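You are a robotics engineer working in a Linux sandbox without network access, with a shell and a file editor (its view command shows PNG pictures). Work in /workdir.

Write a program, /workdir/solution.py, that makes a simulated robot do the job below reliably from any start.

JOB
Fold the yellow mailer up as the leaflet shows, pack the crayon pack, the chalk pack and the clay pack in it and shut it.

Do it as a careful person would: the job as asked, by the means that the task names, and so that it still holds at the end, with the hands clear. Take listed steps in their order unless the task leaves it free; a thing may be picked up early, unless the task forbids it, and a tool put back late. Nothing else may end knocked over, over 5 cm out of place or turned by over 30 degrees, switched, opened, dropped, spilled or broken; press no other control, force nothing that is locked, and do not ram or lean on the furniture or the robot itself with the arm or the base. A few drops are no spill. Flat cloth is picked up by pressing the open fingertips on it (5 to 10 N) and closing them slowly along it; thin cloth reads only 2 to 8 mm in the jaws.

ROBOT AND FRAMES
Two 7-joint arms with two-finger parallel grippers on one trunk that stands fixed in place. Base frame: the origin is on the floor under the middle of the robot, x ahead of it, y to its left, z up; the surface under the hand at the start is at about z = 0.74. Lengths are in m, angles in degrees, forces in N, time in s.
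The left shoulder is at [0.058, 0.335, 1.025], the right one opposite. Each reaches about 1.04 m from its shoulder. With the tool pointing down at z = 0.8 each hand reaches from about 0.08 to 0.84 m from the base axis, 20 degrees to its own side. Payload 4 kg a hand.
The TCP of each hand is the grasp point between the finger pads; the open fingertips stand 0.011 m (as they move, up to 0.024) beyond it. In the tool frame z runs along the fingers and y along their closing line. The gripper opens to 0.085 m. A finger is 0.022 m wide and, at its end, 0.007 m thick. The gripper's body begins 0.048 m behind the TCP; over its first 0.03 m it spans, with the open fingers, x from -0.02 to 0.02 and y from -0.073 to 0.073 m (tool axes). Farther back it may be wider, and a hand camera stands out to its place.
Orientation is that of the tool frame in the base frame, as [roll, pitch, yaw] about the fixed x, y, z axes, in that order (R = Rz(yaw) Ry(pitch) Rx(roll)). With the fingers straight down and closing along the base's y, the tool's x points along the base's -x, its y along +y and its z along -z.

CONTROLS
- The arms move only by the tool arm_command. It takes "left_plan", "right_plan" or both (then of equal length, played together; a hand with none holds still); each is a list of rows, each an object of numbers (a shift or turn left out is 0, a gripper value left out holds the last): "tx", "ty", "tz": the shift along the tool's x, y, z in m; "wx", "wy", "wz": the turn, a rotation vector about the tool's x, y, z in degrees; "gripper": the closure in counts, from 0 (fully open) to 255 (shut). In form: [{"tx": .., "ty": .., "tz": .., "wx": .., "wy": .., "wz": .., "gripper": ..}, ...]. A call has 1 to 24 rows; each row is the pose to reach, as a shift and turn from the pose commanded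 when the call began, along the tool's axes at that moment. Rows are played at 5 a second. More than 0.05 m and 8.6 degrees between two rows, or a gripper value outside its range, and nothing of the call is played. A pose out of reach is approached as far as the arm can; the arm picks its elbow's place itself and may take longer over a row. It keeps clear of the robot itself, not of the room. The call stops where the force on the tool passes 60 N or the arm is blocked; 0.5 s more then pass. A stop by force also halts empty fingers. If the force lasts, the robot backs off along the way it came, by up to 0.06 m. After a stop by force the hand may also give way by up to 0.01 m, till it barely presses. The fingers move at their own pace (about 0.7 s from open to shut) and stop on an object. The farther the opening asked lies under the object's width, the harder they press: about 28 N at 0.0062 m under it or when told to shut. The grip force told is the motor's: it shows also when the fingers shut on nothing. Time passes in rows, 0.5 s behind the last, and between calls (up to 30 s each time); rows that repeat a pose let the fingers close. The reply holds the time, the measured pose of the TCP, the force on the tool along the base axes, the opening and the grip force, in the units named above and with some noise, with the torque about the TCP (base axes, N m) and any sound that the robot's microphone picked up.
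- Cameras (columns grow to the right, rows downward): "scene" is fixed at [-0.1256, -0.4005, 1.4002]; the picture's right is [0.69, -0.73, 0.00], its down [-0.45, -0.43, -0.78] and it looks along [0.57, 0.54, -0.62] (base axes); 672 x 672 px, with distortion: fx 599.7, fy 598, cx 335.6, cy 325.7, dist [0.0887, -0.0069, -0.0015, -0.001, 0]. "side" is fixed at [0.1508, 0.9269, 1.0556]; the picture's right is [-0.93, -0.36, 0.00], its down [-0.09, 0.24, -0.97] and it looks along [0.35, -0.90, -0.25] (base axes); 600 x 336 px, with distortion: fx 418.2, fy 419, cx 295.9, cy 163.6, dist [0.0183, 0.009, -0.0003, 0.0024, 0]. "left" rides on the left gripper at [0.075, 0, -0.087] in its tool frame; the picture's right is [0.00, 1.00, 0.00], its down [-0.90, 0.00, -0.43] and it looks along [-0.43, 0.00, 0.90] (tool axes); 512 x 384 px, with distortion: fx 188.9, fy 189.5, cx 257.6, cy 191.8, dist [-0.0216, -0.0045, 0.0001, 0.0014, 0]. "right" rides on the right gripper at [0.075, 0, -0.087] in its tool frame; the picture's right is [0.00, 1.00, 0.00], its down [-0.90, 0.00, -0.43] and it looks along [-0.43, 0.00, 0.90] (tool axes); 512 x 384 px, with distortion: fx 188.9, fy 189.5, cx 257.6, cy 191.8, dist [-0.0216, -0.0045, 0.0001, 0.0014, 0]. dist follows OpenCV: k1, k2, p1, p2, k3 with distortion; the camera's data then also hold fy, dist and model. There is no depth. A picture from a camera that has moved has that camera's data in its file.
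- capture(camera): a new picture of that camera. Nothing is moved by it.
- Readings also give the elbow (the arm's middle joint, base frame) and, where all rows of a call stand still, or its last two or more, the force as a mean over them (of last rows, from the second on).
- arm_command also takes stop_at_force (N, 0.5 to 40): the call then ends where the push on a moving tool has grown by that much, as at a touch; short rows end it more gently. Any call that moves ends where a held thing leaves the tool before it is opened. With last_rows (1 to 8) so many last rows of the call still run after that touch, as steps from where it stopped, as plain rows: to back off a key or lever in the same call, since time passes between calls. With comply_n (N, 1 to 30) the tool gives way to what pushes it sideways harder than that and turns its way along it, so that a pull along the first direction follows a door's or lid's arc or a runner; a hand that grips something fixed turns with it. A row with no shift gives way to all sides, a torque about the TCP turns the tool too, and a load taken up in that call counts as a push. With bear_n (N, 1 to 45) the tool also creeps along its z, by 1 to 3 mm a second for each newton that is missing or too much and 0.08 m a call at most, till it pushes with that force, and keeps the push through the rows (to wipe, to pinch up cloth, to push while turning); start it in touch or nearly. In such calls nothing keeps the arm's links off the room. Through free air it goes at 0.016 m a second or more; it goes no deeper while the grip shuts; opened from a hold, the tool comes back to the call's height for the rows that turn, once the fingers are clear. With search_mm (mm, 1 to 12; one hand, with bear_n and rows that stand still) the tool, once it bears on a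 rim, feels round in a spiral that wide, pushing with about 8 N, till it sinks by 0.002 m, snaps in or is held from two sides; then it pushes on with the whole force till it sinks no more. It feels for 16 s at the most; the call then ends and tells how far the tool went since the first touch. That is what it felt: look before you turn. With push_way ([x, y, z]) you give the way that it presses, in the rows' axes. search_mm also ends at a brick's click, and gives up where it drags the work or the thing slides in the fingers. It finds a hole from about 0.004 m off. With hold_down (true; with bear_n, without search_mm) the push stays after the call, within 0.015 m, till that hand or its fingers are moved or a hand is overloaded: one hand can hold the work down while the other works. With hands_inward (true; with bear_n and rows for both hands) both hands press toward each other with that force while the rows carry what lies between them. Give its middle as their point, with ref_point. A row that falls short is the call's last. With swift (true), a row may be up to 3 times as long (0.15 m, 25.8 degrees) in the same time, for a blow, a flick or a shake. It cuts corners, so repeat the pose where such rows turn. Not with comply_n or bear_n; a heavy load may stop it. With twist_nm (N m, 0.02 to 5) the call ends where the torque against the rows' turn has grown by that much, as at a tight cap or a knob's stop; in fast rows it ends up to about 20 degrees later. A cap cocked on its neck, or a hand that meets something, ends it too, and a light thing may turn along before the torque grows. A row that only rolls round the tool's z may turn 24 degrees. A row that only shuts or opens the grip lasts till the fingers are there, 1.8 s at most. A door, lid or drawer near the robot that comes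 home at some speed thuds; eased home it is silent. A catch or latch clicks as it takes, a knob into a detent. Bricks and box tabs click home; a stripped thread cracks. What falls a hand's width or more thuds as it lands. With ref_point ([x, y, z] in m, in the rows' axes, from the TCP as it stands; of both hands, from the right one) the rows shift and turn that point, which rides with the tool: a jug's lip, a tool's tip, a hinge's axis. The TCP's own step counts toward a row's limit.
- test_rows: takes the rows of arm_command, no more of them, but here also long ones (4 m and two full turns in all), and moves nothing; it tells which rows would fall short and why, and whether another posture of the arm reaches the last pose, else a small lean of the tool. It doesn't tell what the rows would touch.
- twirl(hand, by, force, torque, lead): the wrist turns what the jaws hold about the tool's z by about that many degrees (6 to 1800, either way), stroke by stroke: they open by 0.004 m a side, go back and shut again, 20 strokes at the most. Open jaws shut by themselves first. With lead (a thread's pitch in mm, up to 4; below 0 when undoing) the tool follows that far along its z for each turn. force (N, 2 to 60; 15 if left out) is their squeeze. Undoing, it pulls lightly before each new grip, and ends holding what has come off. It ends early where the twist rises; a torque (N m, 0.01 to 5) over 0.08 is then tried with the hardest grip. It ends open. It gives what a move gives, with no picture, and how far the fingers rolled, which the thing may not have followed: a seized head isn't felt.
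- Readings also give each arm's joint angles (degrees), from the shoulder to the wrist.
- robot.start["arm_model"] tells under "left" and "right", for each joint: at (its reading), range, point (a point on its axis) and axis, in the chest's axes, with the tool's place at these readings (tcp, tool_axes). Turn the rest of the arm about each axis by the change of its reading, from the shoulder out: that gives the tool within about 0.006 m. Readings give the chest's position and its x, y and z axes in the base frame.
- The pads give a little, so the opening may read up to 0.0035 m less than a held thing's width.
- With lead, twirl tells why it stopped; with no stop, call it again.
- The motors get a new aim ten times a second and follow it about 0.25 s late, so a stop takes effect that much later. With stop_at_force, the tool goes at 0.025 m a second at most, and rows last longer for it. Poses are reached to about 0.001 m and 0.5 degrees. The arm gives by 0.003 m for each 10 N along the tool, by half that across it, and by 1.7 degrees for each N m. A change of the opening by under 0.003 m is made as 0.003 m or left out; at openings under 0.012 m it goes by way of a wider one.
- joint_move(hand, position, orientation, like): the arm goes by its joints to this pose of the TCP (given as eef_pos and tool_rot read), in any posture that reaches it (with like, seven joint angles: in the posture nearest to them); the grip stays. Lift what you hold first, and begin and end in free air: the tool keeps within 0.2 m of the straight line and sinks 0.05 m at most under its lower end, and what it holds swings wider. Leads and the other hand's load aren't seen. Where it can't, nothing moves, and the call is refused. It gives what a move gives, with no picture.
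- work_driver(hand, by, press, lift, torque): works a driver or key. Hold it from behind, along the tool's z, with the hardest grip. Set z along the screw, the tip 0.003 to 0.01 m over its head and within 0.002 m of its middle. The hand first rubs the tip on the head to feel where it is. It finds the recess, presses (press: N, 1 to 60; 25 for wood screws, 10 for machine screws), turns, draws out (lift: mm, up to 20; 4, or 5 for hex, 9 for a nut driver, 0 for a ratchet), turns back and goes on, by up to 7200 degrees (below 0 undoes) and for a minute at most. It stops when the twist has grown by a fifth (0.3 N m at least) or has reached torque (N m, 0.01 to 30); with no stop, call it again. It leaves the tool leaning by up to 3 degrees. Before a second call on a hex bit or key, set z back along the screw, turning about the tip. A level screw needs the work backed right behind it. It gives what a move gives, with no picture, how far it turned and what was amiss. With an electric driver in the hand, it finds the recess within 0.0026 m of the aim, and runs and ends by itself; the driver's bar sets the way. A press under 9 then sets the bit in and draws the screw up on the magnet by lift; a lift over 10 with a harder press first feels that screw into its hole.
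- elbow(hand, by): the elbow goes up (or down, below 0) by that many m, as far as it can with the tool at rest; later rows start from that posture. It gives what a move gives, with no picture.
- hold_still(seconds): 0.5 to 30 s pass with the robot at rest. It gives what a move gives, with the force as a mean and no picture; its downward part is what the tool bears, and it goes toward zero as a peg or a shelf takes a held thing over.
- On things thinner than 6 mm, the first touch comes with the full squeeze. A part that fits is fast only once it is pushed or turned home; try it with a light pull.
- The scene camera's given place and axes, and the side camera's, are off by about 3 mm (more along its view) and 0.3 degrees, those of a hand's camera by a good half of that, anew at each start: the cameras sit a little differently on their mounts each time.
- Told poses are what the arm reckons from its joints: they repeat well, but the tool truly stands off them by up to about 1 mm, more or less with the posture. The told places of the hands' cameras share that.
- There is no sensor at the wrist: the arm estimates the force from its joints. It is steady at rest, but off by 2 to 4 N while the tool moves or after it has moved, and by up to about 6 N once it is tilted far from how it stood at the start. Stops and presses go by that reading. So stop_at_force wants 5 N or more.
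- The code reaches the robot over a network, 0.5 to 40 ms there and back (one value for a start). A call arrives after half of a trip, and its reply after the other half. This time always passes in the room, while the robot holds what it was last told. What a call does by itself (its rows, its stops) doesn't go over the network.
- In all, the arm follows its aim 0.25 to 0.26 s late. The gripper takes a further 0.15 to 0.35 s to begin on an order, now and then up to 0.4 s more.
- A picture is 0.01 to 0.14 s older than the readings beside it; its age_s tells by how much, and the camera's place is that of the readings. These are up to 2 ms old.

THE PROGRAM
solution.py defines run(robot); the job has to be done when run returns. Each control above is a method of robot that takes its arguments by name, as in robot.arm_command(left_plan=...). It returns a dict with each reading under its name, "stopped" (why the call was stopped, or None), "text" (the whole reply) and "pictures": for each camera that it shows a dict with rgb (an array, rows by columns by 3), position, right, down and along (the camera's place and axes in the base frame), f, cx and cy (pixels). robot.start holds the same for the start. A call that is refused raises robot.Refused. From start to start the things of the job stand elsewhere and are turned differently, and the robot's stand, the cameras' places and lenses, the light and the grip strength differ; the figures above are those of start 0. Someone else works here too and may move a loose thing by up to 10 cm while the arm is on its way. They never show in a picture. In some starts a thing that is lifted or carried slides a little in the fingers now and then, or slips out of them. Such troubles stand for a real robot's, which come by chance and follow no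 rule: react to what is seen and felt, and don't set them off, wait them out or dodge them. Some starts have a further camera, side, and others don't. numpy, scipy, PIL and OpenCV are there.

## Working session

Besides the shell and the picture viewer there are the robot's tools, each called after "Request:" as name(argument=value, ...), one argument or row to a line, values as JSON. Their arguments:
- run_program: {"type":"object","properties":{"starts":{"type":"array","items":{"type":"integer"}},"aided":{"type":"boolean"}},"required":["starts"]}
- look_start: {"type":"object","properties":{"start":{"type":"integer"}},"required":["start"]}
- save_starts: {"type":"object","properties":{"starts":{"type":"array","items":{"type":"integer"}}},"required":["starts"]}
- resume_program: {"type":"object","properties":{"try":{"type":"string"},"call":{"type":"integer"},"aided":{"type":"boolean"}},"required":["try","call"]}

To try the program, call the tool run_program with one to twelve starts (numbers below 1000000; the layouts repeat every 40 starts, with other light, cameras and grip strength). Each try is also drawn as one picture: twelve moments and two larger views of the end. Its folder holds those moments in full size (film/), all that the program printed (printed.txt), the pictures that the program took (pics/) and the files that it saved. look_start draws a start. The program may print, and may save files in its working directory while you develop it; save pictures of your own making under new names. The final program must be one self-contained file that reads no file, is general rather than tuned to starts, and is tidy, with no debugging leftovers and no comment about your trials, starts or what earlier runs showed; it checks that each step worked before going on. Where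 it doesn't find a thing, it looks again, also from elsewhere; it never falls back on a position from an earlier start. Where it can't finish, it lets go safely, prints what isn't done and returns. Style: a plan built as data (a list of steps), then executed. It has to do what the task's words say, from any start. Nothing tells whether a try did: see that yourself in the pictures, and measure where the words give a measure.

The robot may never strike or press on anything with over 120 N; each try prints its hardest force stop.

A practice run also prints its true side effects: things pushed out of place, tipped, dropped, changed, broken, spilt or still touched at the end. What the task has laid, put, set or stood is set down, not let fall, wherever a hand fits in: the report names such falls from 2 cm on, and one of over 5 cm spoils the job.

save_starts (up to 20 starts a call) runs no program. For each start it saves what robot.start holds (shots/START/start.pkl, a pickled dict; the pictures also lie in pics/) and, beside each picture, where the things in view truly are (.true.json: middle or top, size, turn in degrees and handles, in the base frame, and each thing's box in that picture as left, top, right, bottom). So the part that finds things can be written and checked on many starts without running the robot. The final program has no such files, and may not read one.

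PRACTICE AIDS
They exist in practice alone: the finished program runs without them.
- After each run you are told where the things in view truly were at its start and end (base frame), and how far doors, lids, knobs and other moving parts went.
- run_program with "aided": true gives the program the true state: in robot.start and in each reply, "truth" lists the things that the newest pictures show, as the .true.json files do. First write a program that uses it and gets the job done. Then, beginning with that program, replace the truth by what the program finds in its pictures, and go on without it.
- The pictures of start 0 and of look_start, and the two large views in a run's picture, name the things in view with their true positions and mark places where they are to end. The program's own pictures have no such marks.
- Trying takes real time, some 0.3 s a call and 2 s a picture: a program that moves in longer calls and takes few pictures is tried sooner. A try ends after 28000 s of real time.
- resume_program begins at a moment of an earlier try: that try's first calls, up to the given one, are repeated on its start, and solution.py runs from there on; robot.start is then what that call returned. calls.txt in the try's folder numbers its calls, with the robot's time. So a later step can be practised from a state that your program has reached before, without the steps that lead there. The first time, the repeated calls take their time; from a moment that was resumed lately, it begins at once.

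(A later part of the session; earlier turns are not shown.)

Request:
run_program(
  starts=[264,280,281,283,287,289,294,297,300,308,312,316],
  aided=false,
)

```text
start 264: the program ran to its end; ended at 720 s after 475 calls; force stops 0; side effects: none; picture: runs/092_start264/film.png
truly, at the start (base frame, m): yellow mailer middle [0.354, 0.209, 0.741], turned -93.0 degrees; crayon pack middle [0.304, -0.146, 0.753], turned -96.0 degrees; yellow mailer inside top [0.358, 0.209, 0.743], turned -93.0 degrees; chalk pack middle [0.382, -0.16, 0.753], turned -105.0 degrees; clay pack middle [0.461, -0.173, 0.753], turned -97.0 degrees; green plug middle [0.477, -0.327, 0.746], turned -90.0 degrees; art goods tray middle [0.382, -0.16, 0.747], turned -100.0 degrees; green plug middle [0.477, -0.353, 0.746], turned -90.0 degrees; green lead middle [0.591, -0.34, 0.743]; blue plug middle [0.477, -0.387, 0.746], turned -90.0 degrees; yellow mailer left lid wing middle [0.514, 0.305, 0.741], turned to 0.0 degrees (shut 90.0, open 0.0); yellow mailer lid middle [0.509, 0.202, 0.741], turned to -0.0 degrees (shut 90.0, open 0.0); yellow mailer back wall middle [0.432, 0.206, 0.741], turned to -0.0 degrees (shut 90.0, open 0.0); yellow mailer left back ear middle [0.436, 0.317, 0.741], turned to 0.0 degrees (shut 90.0, open 0.0); blue plug middle [0.477, -0.413, 0.746], turned -90.0 degrees; blue lead middle [0.591, -0.4, 0.743]
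truly, at the end (base frame, m): yellow mailer middle [0.466, 0.131, 0.741], turned -95.0 degrees; crayon pack middle [0.47, 0.182, 0.751], turned -5.0 degrees; yellow mailer inside top [0.47, 0.131, 0.743], turned -95.0 degrees; chalk pack middle [0.462, 0.085, 0.751], turned -5.0 degrees; clay pack middle [0.466, 0.134, 0.751], turned -5.0 degrees; yellow mailer right wall top middle [0.457, 0.041, 0.8], turned to 94.1 degrees (shut 90.0, open 0.0); yellow mailer left wall top middle [0.474, 0.221, 0.8], turned to 94.7 degrees (shut 90.0, open 0.0); yellow mailer right lid wing middle [0.46, 0.051, 0.777], turned to 93.6 degrees (shut 90.0, open 0.0); yellow mailer left lid wing middle [0.474, 0.211, 0.777], turned to 93.6 degrees (shut 90.0, open 0.0); yellow mailer right outer wall middle [0.457, 0.038, 0.771], turned to 89.6 degrees (shut 90.0, open 0.0); yellow mailer left outer wall middle [0.474, 0.224, 0.771], turned to 89.6 degrees (shut 90.0, open 0.0); yellow mailer right front ear middle [0.429, 0.044, 0.77], turned to 89.4 degrees (shut 90.0, open 0.0); yellow mailer right inner wall middle [0.458, 0.045, 0.771], turned to 85.2 degrees (shut 90.0, open 0.0); yellow mailer left front ear middle [0.446, 0.223, 0.77], turned to 89.4 degrees (shut 90.0, open 0.0); yellow mailer left inner wall middle [0.474, 0.217, 0.771], turned to 84.6 degrees (shut 90.0, open 0.0); yellow mailer right back ear middle [0.484, 0.039, 0.769], turned to 89.4 degrees (shut 90.0, open 0.0)
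truly, parts that move: yellow mailer left lid wing turns from 90 (shut) to 0 (open) degrees: 0 at the start, 0 to 172 on the way, 93.6 at the end; yellow mailer lid turns from 90 (shut) to 0 (open) degrees: -0 at the start, -13.1 to 91.5 on the way, 91.5 at the end; yellow mailer back wall turns from 90 (shut) to 0 (open) degrees: -0 at the start, -0 to 143.7 on the way, 91.3 at the end; yellow mailer left back ear turns from 90 (shut) to 0 (open) degrees: 0 at the start, -13.2 to 172 on the way, 89.4 at the end; yellow mailer left outer wall turns from 90 (shut) to 0 (open) degrees: -0 at the start, -0.1 to 90.4 on the way, 89.6 at the end; yellow mailer left wall top turns from 90 (shut) to 0 (open) degrees: -0 at the start, -0 to 109.5 on the way, 94.7 at the end; yellow mailer tuck flap turns from 90 (shut) to 0 (open) degrees: -0 at the start, -0 to 123.7 on the way, 88.1 at the end; yellow mailer left inner wall turns from 90 (shut) to 0 (open) degrees: -0 at the start, -0.1 to 108.6 on the way, 84.6 at the end
Done: lay the blank straight
Done: crease the right inner wall
Done: crease the left inner wall
Done: crease the tuck flap
Done: bring the front wall onto the table
Done: crease the front wall
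Done: fold the front wall up
Done: bring the tuck flap within reach
Done: fold the back wall up
Done: bring the sides within reach
Done: fold the right front ear in
Done: fold the right back ear in
Done: fold the left front ear in
Done: fold the left back ear in
Done: push the walls upright
Done: roll the right side over
Done: lock the right side
Done: roll the left side over
Done: lock the left side
Done: press the sides' tops flat
Done: turn the wrists back
Done: bring the box near the packs
Done: fold the right wing in
Done: fold the left wing in
Done: pack the crayon pack
Done: push the crayon pack aside
Done: pack the chalk pack
Done: push the chalk pack aside
Done: pack the clay pack
Done: turn the wrists back
Done: fold the tuck flap
Done: shut the lid

start 280: the program ran to its end; ended at 787 s after 527 calls; force stops 0; side effects: none; picture: runs/092_start280/film.png
truly, at the start (base frame, m): yellow mailer middle [0.352, 0.209, 0.741], turned -52.0 degrees; crayon pack middle [0.304, -0.157, 0.753], turned -74.0 degrees; yellow mailer inside top [0.355, 0.211, 0.743], turned -52.0 degrees; chalk pack middle [0.382, -0.14, 0.753], turned -83.0 degrees; clay pack middle [0.46, -0.123, 0.753], turned -75.0 degrees; yellow mailer tuck flap middle [0.533, 0.349, 0.741], turned to -0.0 degrees (shut 90.0, open 0.0); yellow mailer lid middle [0.475, 0.304, 0.741], turned to -0.0 degrees (shut 90.0, open 0.0); yellow mailer right lid wing middle [0.538, 0.222, 0.741], turned to 0.0 degrees (shut 90.0, open 0.0); art goods tray middle [0.382, -0.14, 0.747], turned -78.0 degrees; mailer leaflet middle [0.757, 0.151, 0.873], turned -94.0 degrees; yellow mailer back wall middle [0.414, 0.257, 0.741], turned to -0.0 degrees (shut 90.0, open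 0.0); yellow mailer left lid wing middle [0.411, 0.386, 0.741], turned to 0.0 degrees (shut 90.0, open 0.0); yellow mailer right back ear middle [0.481, 0.168, 0.741], turned to 0.0 degrees (shut 90.0, open 0.0); yellow mailer right inner wall middle [0.467, 0.06, 0.741], turned to -0.0 degrees (shut 90.0, open 0.0); green plug middle [0.477, -0.327, 0.746], turned -90.0 degrees; green lead middle [0.591, -0.34, 0.743]
truly, at the end (base frame, m): yellow mailer middle [0.467, 0.131, 0.741], turned -95.0 degrees; crayon pack middle [0.476, 0.18, 0.751], turned -6.0 degrees; yellow mailer inside top [0.471, 0.131, 0.743], turned -95.0 degrees; chalk pack middle [0.47, 0.082, 0.751], turned -4.0 degrees; clay pack middle [0.47, 0.13, 0.751], turned -6.0 degrees; yellow mailer left wall top middle [0.475, 0.221, 0.8], turned to 94.7 degrees (shut 90.0, open 0.0); yellow mailer right wall top middle [0.459, 0.042, 0.8], turned to 93.9 degrees (shut 90.0, open 0.0); yellow mailer left lid wing middle [0.476, 0.212, 0.777], turned to 93.7 degrees (shut 90.0, open 0.0); yellow mailer right lid wing middle [0.462, 0.051, 0.777], turned to 93.4 degrees (shut 90.0, open 0.0); yellow mailer left outer wall middle [0.475, 0.225, 0.771], turned to 89.6 degrees (shut 90.0, open 0.0); yellow mailer left front ear middle [0.447, 0.224, 0.77], turned to 89.4 degrees (shut 90.0, open 0.0); yellow mailer left inner wall middle [0.475, 0.218, 0.771], turned to 84.6 degrees (shut 90.0, open 0.0); yellow mailer right outer wall middle [0.459, 0.038, 0.771], turned to 89.6 degrees (shut 90.0, open 0.0); yellow mailer right front ear middle [0.431, 0.044, 0.77], turned to 89.4 degrees (shut 90.0, open 0.0); yellow mailer right inner wall middle [0.46, 0.045, 0.771], turned to 85.4 degrees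 (shut 90.0, open 0.0); yellow mailer left back ear middle [0.502, 0.219, 0.769], turned to 89.4 degrees (shut 90.0, open 0.0)
truly, parts that move: yellow mailer tuck flap turns from 90 (shut) to 0 (open) degrees: -0 at the start, -0 to 125.1 on the way, 88.1 at the end; yellow mailer lid turns from 90 (shut) to 0 (open) degrees: -0 at the start, -13.2 to 91.5 on the way, 91.5 at the end; yellow mailer right lid wing turns from 90 (shut) to 0 (open) degrees: 0 at the start, 0 to 172 on the way, 93.4 at the end; yellow mailer back wall turns from 90 (shut) to 0 (open) degrees: -0 at the start, -0 to 144.4 on the way, 91.3 at the end; yellow mailer left lid wing turns from 90 (shut) to 0 (open) degrees: 0 at the start, 0 to 172 on the way, 93.7 at the end; yellow mailer right back ear turns from 90 (shut) to 0 (open) degrees: 0 at the start, -14.8 to 172 on the way, 89.4 at the end; yellow mailer right inner wall turns from 90 (shut) to 0 (open) degrees: -0 at the start, -0.2 to 109.7 on the way, 85.4 at the end; yellow mailer left back ear turns from 90 (shut) to 0 (open) degrees: 0 at the start, -14.6 to 172 on the way, 89.4 at the end
Done: lay the blank straight
Done: crease the right inner wall
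Done: crease the left inner wall
Done: crease the tuck flap
Done: bring the front wall onto the table
Done: crease the front wall
Done: fold the front wall up
Done: bring the tuck flap within reach
Done: fold the back wall up
Done: bring the sides within reach
Done: fold the right front ear in
Done: fold the right back ear in
Done: fold the left front ear in
Done: fold the left back ear in
Done: push the walls upright
Done: roll the right side over
Trouble with 'lock the right side': the mailer has moved
Trouble with 'lock the right side': the mailer has moved
Done: lock the right side
Done: roll the left side over
Done: lock the left side
Done: press the sides' tops flat
Done: turn the wrists back
Done: bring the box near the packs
Done: fold the right wing in
Done: fold the left wing in
Done: pack the crayon pack
Done: push the crayon pack aside
Done: pack the chalk pack
Done: push the chalk pack aside
Done: pack the clay pack
Done: turn the wrists back
Done: fold the tuck flap
Done: shut the lid

start 281: the program ran to its end; ended at 725 s after 483 calls; force stops 0; side effects: none; picture: runs/092_start281/film.png
truly, at the start (base frame, m): yellow mailer middle [0.352, 0.212, 0.741], turned -79.0 degrees; crayon pack middle [0.312, -0.167, 0.753], turned -78.0 degrees; yellow mailer inside top [0.356, 0.213, 0.743], turned -79.0 degrees; chalk pack middle [0.391, -0.155, 0.753], turned -87.0 degrees; clay pack middle [0.47, -0.144, 0.753], turned -79.0 degrees; yellow mailer tuck flap middle [0.577, 0.256, 0.741], turned to -0.0 degrees (shut 90.0, open 0.0); yellow mailer left lid wing middle [0.485, 0.344, 0.741], turned to 0.0 degrees (shut 90.0, open 0.0); green plug middle [0.477, -0.327, 0.746], turned -90.0 degrees; yellow mailer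 lid middle [0.505, 0.242, 0.741], turned to -0.0 degrees (shut 90.0, open 0.0); mailer leaflet middle [0.735, 0.21, 0.873], turned -93.0 degrees; art goods tray middle [0.391, -0.155, 0.747], turned -82.0 degrees; green plug middle [0.477, -0.353, 0.746], turned -90.0 degrees; green lead middle [0.591, -0.34, 0.743]; yellow mailer left back ear middle [0.406, 0.336, 0.741], turned to 0.0 degrees (shut 90.0, open 0.0); yellow mailer back wall middle [0.43, 0.227, 0.741], turned to -0.0 degrees (shut 90.0, open 0.0); blue plug middle [0.477, -0.387, 0.746], turned -90.0 degrees
truly, at the end (base frame, m): yellow mailer middle [0.466, 0.131, 0.741], turned -94.0 degrees; crayon pack middle [0.472, 0.178, 0.751], turned -4.0 degrees; yellow mailer inside top [0.47, 0.13, 0.743], turned -94.0 degrees; chalk pack middle [0.466, 0.079, 0.751], turned 0.0 degrees; clay pack middle [0.472, 0.127, 0.751], turned -5.0 degrees; yellow mailer left wall top middle [0.472, 0.221, 0.8], turned to 94.2 degrees (shut 90.0, open 0.0); yellow mailer right wall top middle [0.459, 0.041, 0.8], turned to 94.1 degrees (shut 90.0, open 0.0); yellow mailer left lid wing middle [0.473, 0.211, 0.777], turned to 93.5 degrees (shut 90.0, open 0.0); yellow mailer left outer wall middle [0.473, 0.224, 0.771], turned to 89.6 degrees (shut 90.0, open 0.0); yellow mailer right lid wing middle [0.461, 0.05, 0.777], turned to 93.0 degrees (shut 90.0, open 0.0); yellow mailer left front ear middle [0.444, 0.223, 0.77], turned to 89.4 degrees (shut 90.0, open 0.0); yellow mailer left inner wall middle [0.472, 0.217, 0.771], turned to 85.1 degrees (shut 90.0, open 0.0); yellow mailer right outer wall middle [0.459, 0.037, 0.771], turned to 89.6 degrees (shut 90.0, open 0.0); yellow mailer right front ear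 middle [0.431, 0.043, 0.77], turned to 89.4 degrees (shut 90.0, open 0.0); yellow mailer right inner wall middle [0.459, 0.045, 0.771], turned to 85.2 degrees (shut 90.0, open 0.0); yellow mailer left back ear middle [0.499, 0.219, 0.769], turned to 89.4 degrees (shut 90.0, open 0.0)
truly, parts that move: yellow mailer tuck flap turns from 90 (shut) to 0 (open) degrees: -0 at the start, -0 to 121.8 on the way, 88.1 at the end; yellow mailer left lid wing turns from 90 (shut) to 0 (open) degrees: 0 at the start, 0 to 172 on the way, 93.5 at the end; yellow mailer lid turns from 90 (shut) to 0 (open) degrees: -0 at the start, -12.3 to 91.5 on the way, 91.5 at the end; yellow mailer left back ear turns from 90 (shut) to 0 (open) degrees: 0 at the start, -16.4 to 172 on the way, 89.4 at the end; yellow mailer back wall turns from 90 (shut) to 0 (open) degrees: -0 at the start, -0 to 145 on the way, 91.3 at the end; yellow mailer left outer wall turns from 90 (shut) to 0 (open) degrees: -0 at the start, -0.1 to 90.4 on the way, 89.6 at the end; yellow mailer right lid wing turns from 90 (shut) to 0 (open) degrees: 0 at the start, 0 to 172 on the way, 93 at the end; yellow mailer right inner wall turns from 90 (shut) to 0 (open) degrees: -0 at the start, -16.7 to 108.7 on the way, 85.2 at the end
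Done: lay the blank straight
Done: crease the right inner wall
Done: crease the left inner wall
Done: crease the tuck flap
Done: bring the front wall onto the table
Done: crease the front wall
Done: fold the front wall up
Done: bring the tuck flap within reach
Done: fold the back wall up
Done: bring the sides within reach
Done: fold the right front ear in
Done: fold the right back ear in
Done: fold the left front ear in
Done: fold the left back ear in
Done: push the walls upright
Done: roll the right side over
Done: lock the right side
Done: roll the left side over
Done: lock the left side
Done: press the sides' tops flat
Done: turn the wrists back
Done: bring the box near the packs
Done: fold the right wing in
Done: fold the left wing in
Done: pack the crayon pack
Done: push the crayon pack aside
Done: pack the chalk pack
Done: push the chalk pack aside
Done: pack the clay pack
Done: turn the wrists back
Done: fold the tuck flap
Done: shut the lid

start 283: the program ran to its end; ended at 737 s after 489 calls; force stops 0; side effects: none; picture: runs/092_start283/film.png
truly, at the start (base frame, m): yellow mailer middle [0.324, 0.184, 0.741], turned -85.0 degrees; crayon pack middle [0.308, -0.169, 0.753], turned -67.0 degrees; yellow mailer inside top [0.328, 0.184, 0.743], turned -85.0 degrees; chalk pack middle [0.383, -0.143, 0.753], turned -76.0 degrees; clay pack middle [0.459, -0.117, 0.753], turned -68.0 degrees; yellow mailer lid middle [0.479, 0.197, 0.741], turned to -0.0 degrees (shut 90.0, open 0.0); yellow mailer tuck flap middle [0.552, 0.204, 0.741], turned to -0.0 degrees (shut 90.0, open 0.0); yellow mailer left lid wing middle [0.47, 0.3, 0.741], turned to 0.0 degrees (shut 90.0, open 0.0); yellow mailer back wall middle [0.403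, 0.191, 0.741], turned to -0.0 degrees (shut 90.0, open 0.0); green plug middle [0.477, -0.327, 0.746], turned -90.0 degrees; yellow mailer right lid wing middle [0.488, 0.094, 0.741], turned to 0.0 degrees (shut 90.0, open 0.0); green plug middle [0.477, -0.353, 0.746], turned -90.0 degrees; yellow mailer left back ear middle [0.391, 0.301, 0.741], turned to 0.0 degrees (shut 90.0, open 0.0); mailer leaflet middle [0.75, 0.145, 0.873], turned -100.0 degrees; art goods tray middle [0.383, -0.143, 0.747], turned -71.0 degrees; yellow mailer right back ear middle [0.411, 0.08, 0.741], turned to 0.0 degrees (shut 90.0, open 0.0)
truly, at the end (base frame, m): yellow mailer middle [0.464, 0.127, 0.741], turned -95.0 degrees; crayon pack middle [0.473, 0.177, 0.751], turned -14.0 degrees; yellow mailer inside top [0.468, 0.127, 0.743], turned -95.0 degrees; chalk pack middle [0.461, 0.079, 0.751], turned -1.0 degrees; clay pack middle [0.464, 0.129, 0.751], turned -6.0 degrees; yellow mailer right wall top middle [0.455, 0.038, 0.8], turned to 94.2 degrees (shut 90.0, open 0.0); yellow mailer left wall top middle [0.472, 0.217, 0.8], turned to 94.1 degrees (shut 90.0, open 0.0); yellow mailer right lid wing middle [0.458, 0.047, 0.777], turned to 93.2 degrees (shut 90.0, open 0.0); yellow mailer left lid wing middle [0.472, 0.208, 0.777], turned to 93.4 degrees (shut 90.0, open 0.0); yellow mailer right outer wall middle [0.455, 0.034, 0.771], turned to 89.5 degrees (shut 90.0, open 0.0); yellow mailer left outer wall middle [0.472, 0.221, 0.771], turned to 89.6 degrees (shut 90.0, open 0.0); yellow mailer right front ear middle [0.427, 0.04, 0.77], turned to 89.4 degrees (shut 90.0, open 0.0); yellow mailer left front ear middle [0.444, 0.22, 0.77], turned to 89.4 degrees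 (shut 90.0, open 0.0); yellow mailer right inner wall middle [0.456, 0.041, 0.771], turned to 85.1 degrees (shut 90.0, open 0.0); yellow mailer left inner wall middle [0.471, 0.213, 0.771], turned to 85.2 degrees (shut 90.0, open 0.0); yellow mailer right back ear middle [0.482, 0.035, 0.769], turned to 89.4 degrees (shut 90.0, open 0.0)
truly, parts that move: yellow mailer lid turns from 90 (shut) to 0 (open) degrees: -0 at the start, -11.3 to 91.5 on the way, 91.5 at the end; yellow mailer tuck flap turns from 90 (shut) to 0 (open) degrees: -0 at the start, -0 to 121.3 on the way, 88.1 at the end; yellow mailer left lid wing turns from 90 (shut) to 0 (open) degrees: 0 at the start, 0 to 172 on the way, 93.4 at the end; yellow mailer back wall turns from 90 (shut) to 0 (open) degrees: -0 at the start, -0 to 145.2 on the way, 91.3 at the end; yellow mailer right lid wing turns from 90 (shut) to 0 (open) degrees: 0 at the start, 0 to 172 on the way, 93.2 at the end; yellow mailer left back ear turns from 90 (shut) to 0 (open) degrees: 0 at the start, -16.8 to 172 on the way, 89.4 at the end; yellow mailer right back ear turns from 90 (shut) to 0 (open) degrees: 0 at the start, -16.9 to 172 on the way, 89.4 at the end; yellow mailer left outer wall turns from 90 (shut) to 0 (open) degrees: -0 at the start, -0.1 to 90.4 on the way, 89.6 at the end
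Done: lay the blank straight
Done: crease the right inner wall
Done: crease the left inner wall
Done: crease the tuck flap
Done: bring the front wall onto the table
Done: crease the front wall
Done: fold the front wall up
Done: bring the tuck flap within reach
Done: fold the back wall up
Done: bring the sides within reach
Done: fold the right front ear in
Done: fold the right back ear in
Done: fold the left front ear in
Done: fold the left back ear in
Done: push the walls upright
Done: roll the right side over
Done: lock the right side
Done: roll the left side over
Done: lock the left side
Done: press the sides' tops flat
Done: turn the wrists back
Done: bring the box near the packs
Done: fold the right wing in
Done: fold the left wing in
Done: pack the crayon pack
Done: push the crayon pack aside
Done: pack the chalk pack
Done: push the chalk pack aside
Done: pack the clay pack
Done: turn the wrists back
Done: fold the tuck flap
Done: shut the lid

start 287: the program ran to its end; ended at 768 s after 501 calls; force stops 0; side effects: none; picture: runs/092_start287/film.png
truly, at the start (base frame, m): yellow mailer middle [0.344, 0.183, 0.741], turned -56.0 degrees; crayon pack middle [0.287, -0.154, 0.753], turned -90.0 degrees; yellow mailer inside top [0.348, 0.185, 0.743], turned -56.0 degrees; chalk pack middle [0.367, -0.159, 0.753], turned -99.0 degrees; clay pack middle [0.447, -0.164, 0.753], turned -91.0 degrees; yellow mailer right lid wing middle [0.531, 0.185, 0.741], turned to 0.0 degrees (shut 90.0, open 0.0); yellow mailer right back ear middle [0.471, 0.134, 0.741], turned to 0.0 degrees (shut 90.0, open 0.0); green plug middle [0.477, -0.327, 0.746], turned -90.0 degrees; yellow mailer lid middle [0.473, 0.27, 0.741], turned to -0.0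 degrees (shut 90.0, open 0.0); yellow mailer back wall middle [0.409, 0.227, 0.741], turned to -0.0 degrees (shut 90.0, open 0.0); mailer leaflet middle [0.742, 0.127, 0.873], turned -76.0 degrees; green plug middle [0.477, -0.353, 0.746], turned -90.0 degrees; yellow mailer tuck flap middle [0.533, 0.312, 0.741], turned to -0.0 degrees (shut 90.0, open 0.0); art goods tray middle [0.367, -0.159, 0.747], turned -94.0 degrees; yellow mailer right outer wall middle [0.414, 0.081, 0.741], turned to -0.0 degrees (shut 90.0, open 0.0); green lead middle [0.591, -0.34, 0.743]
truly, at the end (base frame, m): yellow mailer middle [0.467, 0.132, 0.741], turned -95.0 degrees; crayon pack middle [0.475, 0.182, 0.751], turned -10.0 degrees; yellow mailer inside top [0.471, 0.132, 0.743], turned -95.0 degrees; chalk pack middle [0.465, 0.082, 0.751], turned -9.0 degrees; clay pack middle [0.469, 0.133, 0.751], turned -5.0 degrees; yellow mailer left wall top middle [0.474, 0.222, 0.8], turned to 94.0 degrees (shut 90.0, open 0.0); yellow mailer right wall top middle [0.459, 0.042, 0.8], turned to 93.9 degrees (shut 90.0, open 0.0); yellow mailer left lid wing middle [0.475, 0.213, 0.777], turned to 93.8 degrees (shut 90.0, open 0.0); yellow mailer right lid wing middle [0.462, 0.052, 0.777], turned to 93.3 degrees (shut 90.0, open 0.0); yellow mailer left outer wall middle [0.475, 0.226, 0.771], turned to 89.6 degrees (shut 90.0, open 0.0); yellow mailer left front ear middle [0.446, 0.225, 0.77], turned to 89.4 degrees (shut 90.0, open 0.0); yellow mailer left inner wall middle [0.474, 0.218, 0.771], turned to 85.2 degrees (shut 90.0, open 0.0); yellow mailer right outer wall middle [0.459, 0.039, 0.771], turned to 89.5 degrees (shut 90.0, open 0.0); yellow mailer right front ear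 middle [0.431, 0.045, 0.77], turned to 89.4 degrees (shut 90.0, open 0.0); yellow mailer right inner wall middle [0.46, 0.046, 0.771], turned to 85.4 degrees (shut 90.0, open 0.0); yellow mailer left back ear middle [0.501, 0.22, 0.769], turned to 89.4 degrees (shut 90.0, open 0.0)
truly, parts that move: yellow mailer right lid wing turns from 90 (shut) to 0 (open) degrees: 0 at the start, 0 to 172 on the way, 93.3 at the end; yellow mailer right back ear turns from 90 (shut) to 0 (open) degrees: 0 at the start, -15.1 to 172 on the way, 89.4 at the end; yellow mailer lid turns from 90 (shut) to 0 (open) degrees: -0 at the start, -13 to 91.5 on the way, 91.5 at the end; yellow mailer back wall turns from 90 (shut) to 0 (open) degrees: -0 at the start, -0 to 144.5 on the way, 91.3 at the end; yellow mailer tuck flap turns from 90 (shut) to 0 (open) degrees: -0 at the start, -0 to 122.4 on the way, 88.1 at the end; yellow mailer right outer wall turns from 90 (shut) to 0 (open) degrees: -0 at the start, -0.1 to 95.7 on the way, 89.5 at the end; yellow mailer left lid wing turns from 90 (shut) to 0 (open) degrees: 0 at the start, 0 to 172 on the way, 93.8 at the end; yellow mailer left back ear turns from 90 (shut) to 0 (open) degrees: 0 at the start, -14.9 to 172 on the way, 89.4 at the end
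Done: lay the blank straight
Done: crease the right inner wall
Done: crease the left inner wall
Done: crease the tuck flap
Done: bring the front wall onto the table
Done: crease the front wall
Done: fold the front wall up
Done: bring the tuck flap within reach
Done: fold the back wall up
Done: bring the sides within reach
Done: fold the right front ear in
Done: fold the right back ear in
Done: fold the left front ear in
Done: fold the left back ear in
Done: push the walls upright
Done: roll the right side over
Done: lock the right side
Done: roll the left side over
Done: lock the left side
Done: press the sides' tops flat
Done: turn the wrists back
Done: bring the box near the packs
Done: fold the right wing in
Done: fold the left wing in
Done: pack the crayon pack
Done: push the crayon pack aside
Done: pack the chalk pack
Done: push the chalk pack aside
Done: pack the clay pack
Done: turn the wrists back
Done: fold the tuck flap
Done: shut the lid

start 289: the program ran to its end; ended at 710 s after 467 calls; force stops 0; side effects: none; picture: runs/092_start289/film.png
truly, at the start (base frame, m): yellow mailer middle [0.391, 0.214, 0.741], turned -124.0 degrees; crayon pack middle [0.373, -0.167, 0.753], turned -78.0 degrees; yellow mailer inside top [0.394, 0.212, 0.743], turned -124.0 degrees; chalk pack middle [0.453, -0.155, 0.753], turned -87.0 degrees; clay pack middle [0.532, -0.144, 0.753], turned -79.0 degrees; art goods tray middle [0.453, -0.155, 0.747], turned -82.0 degrees; green plug middle [0.527, -0.327, 0.746], turned -90.0 degrees; yellow mailer left back ear middle [0.517, 0.264, 0.741], turned to 0.0 degrees (shut 90.0, open 0.0); yellow mailer left outer wall middle [0.46, 0.316, 0.741], turned to -0.0 degrees (shut 90.0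, open 0.0); yellow mailer left wall top middle [0.478, 0.344, 0.741], turned to -0.0 degrees (shut 90.0, open 0.0); green plug middle [0.527, -0.353, 0.746], turned -90.0 degrees; yellow mailer back wall middle [0.456, 0.17, 0.741], turned to -0.0 degrees (shut 90.0, open 0.0); yellow mailer left inner wall middle [0.496, 0.37, 0.741], turned to -0.0 degrees (shut 90.0, open 0.0); yellow mailer left front ear middle [0.389, 0.35, 0.741], turned to -0.0 degrees (shut 90.0, open 0.0); yellow mailer left lid wing middle [0.578, 0.213, 0.741], turned to 0.0 degrees (shut 90.0, open 0.0); blue plug middle [0.527, -0.387, 0.746], turned -90.0 degrees
truly, at the end (base frame, m): yellow mailer middle [0.454, 0.132, 0.741], turned -95.0 degrees; crayon pack middle [0.463, 0.18, 0.751], turned -9.0 degrees; yellow mailer inside top [0.458, 0.132, 0.743], turned -95.0 degrees; chalk pack middle [0.455, 0.082, 0.751], turned -5.0 degrees; clay pack middle [0.46, 0.131, 0.751], turned -4.0 degrees; yellow mailer left wall top middle [0.462, 0.222, 0.8], turned to 94.7 degrees (shut 90.0, open 0.0); yellow mailer right wall top middle [0.447, 0.042, 0.8], turned to 94.0 degrees (shut 90.0, open 0.0); yellow mailer left lid wing middle [0.462, 0.212, 0.777], turned to 93.5 degrees (shut 90.0, open 0.0); yellow mailer right lid wing middle [0.449, 0.051, 0.777], turned to 93.1 degrees (shut 90.0, open 0.0); yellow mailer left outer wall middle [0.462, 0.225, 0.771], turned to 89.6 degrees (shut 90.0, open 0.0); yellow mailer right outer wall middle [0.446, 0.039, 0.771], turned to 89.6 degrees (shut 90.0, open 0.0); yellow mailer left inner wall middle [0.461, 0.218, 0.771], turned to 84.6 degrees (shut 90.0, open 0.0); yellow mailer right inner wall middle [0.447, 0.046, 0.771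], turned to 85.3 degrees (shut 90.0, open 0.0); yellow mailer left front ear middle [0.433, 0.224, 0.77], turned to 89.4 degrees (shut 90.0, open 0.0); yellow mailer right front ear middle [0.419, 0.045, 0.77], turned to 89.4 degrees (shut 90.0, open 0.0); yellow mailer left back ear middle [0.488, 0.22, 0.769], turned to 89.4 degrees (shut 90.0, open 0.0)
truly, parts that move: yellow mailer left back ear turns from 90 (shut) to 0 (open) degrees: 0 at the start, -15.8 to 172 on the way, 89.4 at the end; yellow mailer left outer wall turns from 90 (shut) to 0 (open) degrees: -0 at the start, -0.1 to 90.4 on the way, 89.6 at the end; yellow mailer left wall top turns from 90 (shut) to 0 (open) degrees: -0 at the start, -0 to 109.3 on the way, 94.7 at the end; yellow mailer back wall turns from 90 (shut) to 0 (open) degrees: -0 at the start, -0 to 144.8 on the way, 91.3 at the end; yellow mailer left inner wall turns from 90 (shut) to 0 (open) degrees: -0 at the start, -0.1 to 98.5 on the way, 84.6 at the end; yellow mailer left front ear turns from 90 (shut) to 0 (open) degrees: -0 at the start, -24.8 to 172 on the way, 89.4 at the end; yellow mailer left lid wing turns from 90 (shut) to 0 (open) degrees: 0 at the start, 0 to 172 on the way, 93.5 at the end; yellow mailer front wall turns from 90 (shut) to 0 (open) degrees: 0 at the start, 0 to 146.4 on the way, 89.1 at the end
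Done: lay the blank straight
Done: crease the right inner wall
Done: crease the left inner wall
Done: crease the tuck flap
Done: bring the front wall onto the table
Done: crease the front wall
Done: fold the front wall up
Done: bring the tuck flap within reach
Done: fold the back wall up
Done: bring the sides within reach
Done: fold the right front ear in
Done: fold the right back ear in
Done: fold the left front ear in
Done: fold the left back ear in
Done: push the walls upright
Done: roll the right side over
Done: lock the right side
Done: roll the left side over
Done: lock the left side
Done: press the sides' tops flat
Done: turn the wrists back
Done: bring the box near the packs
Done: fold the right wing in
Done: fold the left wing in
Done: pack the crayon pack
Done: push the crayon pack aside
Done: pack the chalk pack
Done: push the chalk pack aside
Done: pack the clay pack
Done: turn the wrists back
Done: fold the tuck flap
Done: shut the lid

start 294: the program ran to its end; ended at 699 s after 463 calls; force stops 0; side effects: none; picture: runs/092_start294/film.png
truly, at the start (base frame, m): yellow mailer middle [0.358, 0.163, 0.741], turned -75.0 degrees; crayon pack middle [0.372, -0.209, 0.753], turned -78.0 degrees; yellow mailer inside top [0.362, 0.164, 0.743], turned -75.0 degrees; chalk pack middle [0.451, -0.197, 0.753], turned -87.0 degrees; clay pack middle [0.53, -0.185, 0.753], turned -79.0 degrees; yellow mailer lid middle [0.508, 0.202, 0.741], turned to -0.0 degrees (shut 90.0, open 0.0); yellow mailer back wall middle [0.434, 0.183, 0.741], turned to -0.0 degrees (shut 90.0, open 0.0); yellow mailer tuck flap middle [0.579, 0.221, 0.741], turned to -0.0 degrees (shut 90.0, open 0.0); yellow mailer left lid wing middle [0.482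, 0.302, 0.741], turned to 0.0 degrees (shut 90.0, open 0.0); yellow mailer right lid wing middle [0.534, 0.102, 0.741], turned to 0.0 degrees (shut 90.0, open 0.0); yellow mailer left back ear middle [0.404, 0.29, 0.741], turned to 0.0 degrees (shut 90.0, open 0.0); yellow mailer right back ear middle [0.46, 0.075, 0.741], turned to 0.0 degrees (shut 90.0, open 0.0); art goods tray middle [0.451, -0.197, 0.747], turned -82.0 degrees; yellow mailer left outer wall middle [0.327, 0.282, 0.741], turned to -0.0 degrees (shut 90.0, open 0.0); yellow mailer right outer wall middle [0.389, 0.044, 0.741], turned to -0.0 degrees (shut 90.0, open 0.0); green plug middle [0.527, -0.377, 0.746], turned -90.0 degrees
truly, at the end (base frame, m): yellow mailer middle [0.464, 0.132, 0.741], turned -95.0 degrees; crayon pack middle [0.469, 0.182, 0.751], turned -4.0 degrees; yellow mailer inside top [0.468, 0.132, 0.743], turned -95.0 degrees; chalk pack middle [0.464, 0.083, 0.751], turned -1.0 degrees; clay pack middle [0.465, 0.132, 0.751], turned -5.0 degrees; yellow mailer left wall top middle [0.471, 0.222, 0.8], turned to 94.1 degrees (shut 90.0, open 0.0); yellow mailer right wall top middle [0.457, 0.042, 0.8], turned to 94.0 degrees (shut 90.0, open 0.0); yellow mailer left lid wing middle [0.472, 0.212, 0.777], turned to 93.6 degrees (shut 90.0, open 0.0); yellow mailer right lid wing middle [0.459, 0.051, 0.777], turned to 93.3 degrees (shut 90.0, open 0.0); yellow mailer right outer wall middle [0.457, 0.039, 0.771], turned to 89.5 degrees (shut 90.0, open 0.0); yellow mailer left outer wall middle [0.472, 0.225, 0.771], turned to 89.5 degrees (shut 90.0, open 0.0); yellow mailer right front ear middle [0.429, 0.044, 0.77], turned to 89.4 degrees (shut 90.0, open 0.0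); yellow mailer left front ear middle [0.443, 0.224, 0.77], turned to 89.4 degrees (shut 90.0, open 0.0); yellow mailer left inner wall middle [0.471, 0.218, 0.771], turned to 85.2 degrees (shut 90.0, open 0.0); yellow mailer right inner wall middle [0.457, 0.046, 0.771], turned to 85.3 degrees (shut 90.0, open 0.0); yellow mailer left back ear middle [0.498, 0.22, 0.769], turned to 89.4 degrees (shut 90.0, open 0.0)
truly, parts that move: yellow mailer lid turns from 90 (shut) to 0 (open) degrees: -0 at the start, -11.6 to 91.5 on the way, 91.5 at the end; yellow mailer back wall turns from 90 (shut) to 0 (open) degrees: -0 at the start, -0 to 144.6 on the way, 91.3 at the end; yellow mailer tuck flap turns from 90 (shut) to 0 (open) degrees: -0 at the start, -0 to 121.2 on the way, 88.1 at the end; yellow mailer left lid wing turns from 90 (shut) to 0 (open) degrees: 0 at the start, 0 to 172 on the way, 93.6 at the end; yellow mailer right lid wing turns from 90 (shut) to 0 (open) degrees: 0 at the start, 0 to 172 on the way, 93.3 at the end; yellow mailer left back ear turns from 90 (shut) to 0 (open) degrees: 0 at the start, -15 to 172 on the way, 89.4 at the end; yellow mailer right back ear turns from 90 (shut) to 0 (open) degrees: 0 at the start, -15.1 to 172 on the way, 89.4 at the end; yellow mailer left outer wall turns from 90 (shut) to 0 (open) degrees: -0 at the start, -0.1 to 90.4 on the way, 89.5 at the end
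Done: lay the blank straight
Done: crease the right inner wall
Done: crease the left inner wall
Done: crease the tuck flap
Done: bring the front wall onto the table
Done: crease the front wall
Done: fold the front wall up
Done: bring the tuck flap within reach
Done: fold the back wall up
Done: bring the sides within reach
Done: fold the right front ear in
Done: fold the right back ear in
Done: fold the left front ear in
Done: fold the left back ear in
Done: push the walls upright
Done: roll the right side over
Done: lock the right side
Done: roll the left side over
Done: lock the left side
Done: press the sides' tops flat
Done: turn the wrists back
Done: bring the box near the packs
Done: fold the right wing in
Done: fold the left wing in
Done: pack the crayon pack
Done: push the crayon pack aside
Done: pack the chalk pack
Done: push the chalk pack aside
Done: pack the clay pack
Done: turn the wrists back
Done: fold the tuck flap
Done: shut the lid

start 297: the program ran to its end; ended at 727 s after 477 calls; force stops 0; side effects: none; picture: runs/092_start297/film.png
truly, at the start (base frame, m): yellow mailer middle [0.403, 0.196, 0.741], turned -77.0 degrees; crayon pack middle [0.424, -0.139, 0.753], turned -97.0 degrees; yellow mailer inside top [0.406, 0.197, 0.743], turned -77.0 degrees; chalk pack middle [0.503, -0.154, 0.753], turned -106.0 degrees; clay pack middle [0.581, -0.169, 0.753], turned -98.0 degrees; yellow mailer left lid wing middle [0.53, 0.333, 0.741], turned to 0.0 degrees (shut 90.0, open 0.0); yellow mailer lid middle [0.554, 0.232, 0.741], turned to -0.0 degrees (shut 90.0, open 0.0); yellow mailer tuck flap middle [0.625, 0.249, 0.741], turned to -0.0 degrees (shut 90.0, open 0.0); yellow mailer left back ear middle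 [0.452, 0.322, 0.741], turned to 0.0 degrees (shut 90.0, open 0.0); yellow mailer back wall middle [0.479, 0.215, 0.741], turned to -0.0 degrees (shut 90.0, open 0.0); yellow mailer right lid wing middle [0.578, 0.132, 0.741], turned to 0.0 degrees (shut 90.0, open 0.0); yellow mailer left outer wall middle [0.374, 0.316, 0.741], turned to -0.0 degrees (shut 90.0, open 0.0); yellow mailer left wall top middle [0.366, 0.348, 0.741], turned to -0.0 degrees (shut 90.0, open 0.0); yellow mailer right back ear middle [0.503, 0.106, 0.741], turned to 0.0 degrees (shut 90.0, open 0.0); yellow mailer left inner wall middle [0.359, 0.379, 0.741], turned to -0.0 degrees (shut 90.0, open 0.0); art goods tray middle [0.503, -0.154, 0.747], turned -101.0 degrees
truly, at the end (base frame, m): yellow mailer middle [0.469, 0.131, 0.741], turned -96.0 degrees; crayon pack middle [0.48, 0.175, 0.751], turned -10.0 degrees; yellow mailer inside top [0.473, 0.13, 0.743], turned -96.0 degrees; chalk pack middle [0.468, 0.079, 0.751], turned -3.0 degrees; clay pack middle [0.474, 0.128, 0.751], turned -7.0 degrees; yellow mailer left wall top middle [0.478, 0.221, 0.8], turned to 94.2 degrees (shut 90.0, open 0.0); yellow mailer right wall top middle [0.459, 0.041, 0.8], turned to 94.0 degrees (shut 90.0, open 0.0); yellow mailer left lid wing middle [0.478, 0.211, 0.777], turned to 93.6 degrees (shut 90.0, open 0.0); yellow mailer right lid wing middle [0.462, 0.05, 0.777], turned to 93.4 degrees (shut 90.0, open 0.0); yellow mailer left outer wall middle [0.478, 0.224, 0.771], turned to 89.6 degrees (shut 90.0, open 0.0); yellow mailer left front ear middle [0.45, 0.223, 0.77], turned to 89.4 degrees (shut 90.0, open 0.0); yellow mailer right outer wall middle [0.459, 0.038, 0.771], turned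 to 89.6 degrees (shut 90.0, open 0.0); yellow mailer left inner wall middle [0.478, 0.217, 0.771], turned to 85.1 degrees (shut 90.0, open 0.0); yellow mailer right inner wall middle [0.46, 0.045, 0.771], turned to 85.3 degrees (shut 90.0, open 0.0); yellow mailer right front ear middle [0.431, 0.044, 0.77], turned to 89.4 degrees (shut 90.0, open 0.0); yellow mailer left back ear middle [0.505, 0.218, 0.769], turned to 89.4 degrees (shut 90.0, open 0.0)
truly, parts that move: yellow mailer left lid wing turns from 90 (shut) to 0 (open) degrees: 0 at the start, 0 to 172 on the way, 93.6 at the end; yellow mailer lid turns from 90 (shut) to 0 (open) degrees: -0 at the start, -12.7 to 91.5 on the way, 91.5 at the end; yellow mailer tuck flap turns from 90 (shut) to 0 (open) degrees: -0 at the start, -0 to 124 on the way, 88.1 at the end; yellow mailer left back ear turns from 90 (shut) to 0 (open) degrees: 0 at the start, -16 to 172 on the way, 89.4 at the end; yellow mailer back wall turns from 90 (shut) to 0 (open) degrees: -0 at the start, -0.1 to 144.8 on the way, 91.3 at the end; yellow mailer right lid wing turns from 90 (shut) to 0 (open) degrees: 0 at the start, 0 to 172 on the way, 93.4 at the end; yellow mailer left outer wall turns from 90 (shut) to 0 (open) degrees: -0 at the start, -0.1 to 90.4 on the way, 89.6 at the end; yellow mailer left wall top turns from 90 (shut) to 0 (open) degrees: -0 at the start, -0 to 109.3 on the way, 94.2 at the end
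Done: lay the blank straight
Done: crease the right inner wall
Done: crease the left inner wall
Done: crease the tuck flap
Done: bring the front wall onto the table
Done: crease the front wall
Done: fold the front wall up
Done: bring the tuck flap within reach
Done: fold the back wall up
Done: bring the sides within reach
Done: fold the right front ear in
Done: fold the right back ear in
Done: fold the left front ear in
Done: fold the left back ear in
Done: push the walls upright
Done: roll the right side over
Done: lock the right side
Done: roll the left side over
Done: lock the left side
Done: press the sides' tops flat
Done: turn the wrists back
Done: bring the box near the packs
Done: fold the right wing in
Done: fold the left wing in
Done: pack the crayon pack
Done: push the crayon pack aside
Done: pack the chalk pack
Done: push the chalk pack aside
Done: pack the clay pack
Done: turn the wrists back
Done: fold the tuck flap
Done: shut the lid

start 300: the program ran to its end; ended at 547 s after 365 calls; force stops 0; side effects: none; picture: runs/092_start300/film.png
truly, at the start (base frame, m): yellow mailer middle [0.314, 0.201, 0.741], turned -69.0 degrees; crayon pack middle [0.298, -0.11, 0.753], turned -82.0 degrees; yellow mailer inside top [0.318, 0.203, 0.743], turned -69.0 degrees; chalk pack middle [0.378, -0.104, 0.753], turned -91.0 degrees; clay pack middle [0.458, -0.098, 0.753], turned -83.0 degrees; yellow mailer lid middle [0.459, 0.258, 0.741], turned to -0.0 degrees (shut 90.0, open 0.0); yellow mailer tuck flap middle [0.527, 0.285, 0.741], turned to -0.0 degrees (shut 90.0, open 0.0); yellow mailer left lid wing middle [0.421, 0.354, 0.741], turned to 0.0 degrees (shut 90.0, open 0.0); yellow mailer back wall middle [0.388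, 0.23, 0.741], turned to -0.0 degrees (shut 90.0, open 0.0); yellow mailer left back ear middle [0.346, 0.333, 0.741], turned to 0.0 degrees (shut 90.0, open 0.0); yellow mailer right lid wing middle [0.497, 0.162, 0.741], turned to 0.0 degrees (shut 90.0, open 0.0); art goods tray middle [0.378, -0.104, 0.747], turned -86.0 degrees; mailer leaflet middle [0.719, 0.239, 0.873], turned -77.0 degrees; yellow mailer right back ear middle [0.426, 0.126, 0.741], turned to 0.0 degrees (shut 90.0, open 0.0); yellow mailer left outer wall middle [0.27, 0.316, 0.741], turned to -0.0 degrees (shut 90.0, open 0.0); green plug middle [0.477, -0.277, 0.746], turned -90.0 degrees
truly, at the end (base frame, m): yellow mailer middle [0.428, 0.246, 0.741], turned -95.0 degrees; crayon pack middle [0.298, -0.11, 0.753], turned -82.0 degrees; yellow mailer inside top [0.432, 0.246, 0.743], turned -95.0 degrees; chalk pack middle [0.378, -0.104, 0.753], turned -91.0 degrees; clay pack middle [0.458, -0.098, 0.753], turned -83.0 degrees; yellow mailer tuck flap middle [0.54, 0.236, 0.908], turned to 21.3 degrees (shut 90.0, open 0.0); yellow mailer left lid wing middle [0.53, 0.341, 0.838], turned to 0.1 degrees (shut 90.0, open 0.0); yellow mailer right lid wing middle [0.51, 0.135, 0.839], turned to 1.4 degrees (shut 90.0, open 0.0); yellow mailer left wall top middle [0.436, 0.336, 0.801], turned to 80.9 degrees (shut 90.0, open 0.0); yellow mailer right wall top middle [0.419, 0.156, 0.801], turned to 80.0 degrees (shut 90.0, open 0.0); yellow mailer lid middle [0.52, 0.238, 0.839], turned to 0.6 degrees (shut 90.0, open 0.0); yellow mailer left back ear middle [0.477, 0.332, 0.776], turned to 89.9 degrees (shut 90.0, open 0.0); yellow mailer right back ear middle [0.461, 0.153, 0.776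], turned to 89.9 degrees (shut 90.0, open 0.0); yellow mailer left inner wall middle [0.436, 0.332, 0.773], turned to 98.3 degrees (shut 90.0, open 0.0); yellow mailer left outer wall middle [0.436, 0.339, 0.771], turned to 89.5 degrees (shut 90.0, open 0.0); yellow mailer right inner wall middle [0.42, 0.16, 0.773], turned to 99.2 degrees (shut 90.0, open 0.0)
truly, parts that move: yellow mailer lid turns from 90 (shut) to 0 (open) degrees: -0 at the start, -0 to 14.1 on the way, 0.6 at the end; yellow mailer tuck flap turns from 90 (shut) to 0 (open) degrees: -0 at the start, -0 to 47.3 on the way, 21.3 at the end; yellow mailer left lid wing turns from 90 (shut) to 0 (open) degrees: 0 at the start, 0 to 0.2 on the way, 0.1 at the end; yellow mailer back wall turns from 90 (shut) to 0 (open) degrees: -0 at the start, -0.1 to 145 on the way, 65.6 at the end; yellow mailer left back ear turns from 90 (shut) to 0 (open) degrees: 0 at the start, -16.2 to 172 on the way, 89.9 at the end; yellow mailer right lid wing turns from 90 (shut) to 0 (open) degrees: 0 at the start, 0 to 2.7 on the way, 1.4 at the end; yellow mailer right back ear turns from 90 (shut) to 0 (open) degrees: 0 at the start, -16.3 to 172 on the way, 89.9 at the end; yellow mailer left outer wall turns from 90 (shut) to 0 (open) degrees: -0 at the start, -0.1 to 90.5 on the way, 89.5 at the end
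Done: lay the blank straight
Done: crease the right inner wall
Done: crease the left inner wall
Done: crease the tuck flap
Done: bring the front wall onto the table
Done: crease the front wall
Done: fold the front wall up
Done: bring the tuck flap within reach
Done: fold the back wall up
Done: bring the sides within reach
Done: fold the right front ear in
Done: fold the right back ear in
Done: fold the left front ear in
Done: fold the left back ear in
Done: push the walls upright
Done: roll the right side over
Done: lock the right side
Done: roll the left side over
Done: lock the left side
Stopped: the mailer can't be made out. Not done: press the sides' tops flat; turn the wrists back; bring the box near the packs; fold the right wing in; fold the left wing in; pack the crayon pack; push the crayon pack aside; pack the chalk pack; push the chalk pack aside; pack the clay pack; turn the wrists back; fold the tuck flap; shut the lid.

start 308: the program ran to its end; ended at 720 s after 495 calls; force stops 0; side effects: none; picture: runs/092_start308/film.png
truly, at the start (base frame, m): yellow mailer middle [0.506, 0.163, 0.741], turned -110.0 degrees; crayon pack middle [0.517, -0.156, 0.753], turned -82.0 degrees; yellow mailer inside top [0.51, 0.161, 0.743], turned -110.0 degrees; chalk pack middle [0.597, -0.151, 0.753], turned -91.0 degrees; clay pack middle [0.677, -0.145, 0.753], turned -83.0 degrees; yellow mailer front wall middle [0.433, 0.189, 0.741], turned to 0.0 degrees (shut 90.0, open 0.0); yellow mailer back wall middle [0.581, 0.136, 0.741], turned to -0.0 degrees (shut 90.0, open 0.0); yellow mailer left outer wall middle [0.548, 0.278, 0.741], turned to -0.0 degrees (shut 90.0, open 0.0); yellow mailer left front ear middle [0.471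, 0.293, 0.741], turned to -0.0 degrees (shut 90.0, open 0.0); yellow mailer left back ear middle [0.616, 0.241, 0.741], turned to 0.0 degrees (shut 90.0, open 0.0); yellow mailer left wall top middle [0.559, 0.309, 0.741], turned to -0.0 degrees (shut 90.0, open 0.0); art goods tray middle [0.597, -0.151, 0.747], turned -86.0 degrees; yellow mailer right outer wall middle [0.465, 0.047, 0.741], turned to -0.0 degrees (shut 90.0, open 0.0); yellow mailer right front ear middle [0.397, 0.084, 0.741], turned to -0.0 degrees (shut 90.0, open 0.0); yellow mailer left inner wall middle [0.569, 0.339, 0.741], turned to -0.0 degrees (shut 90.0, open 0.0); yellow mailer right back ear middle [0.542, 0.032, 0.741], turned to 0.0 degrees (shut 90.0, open 0.0)
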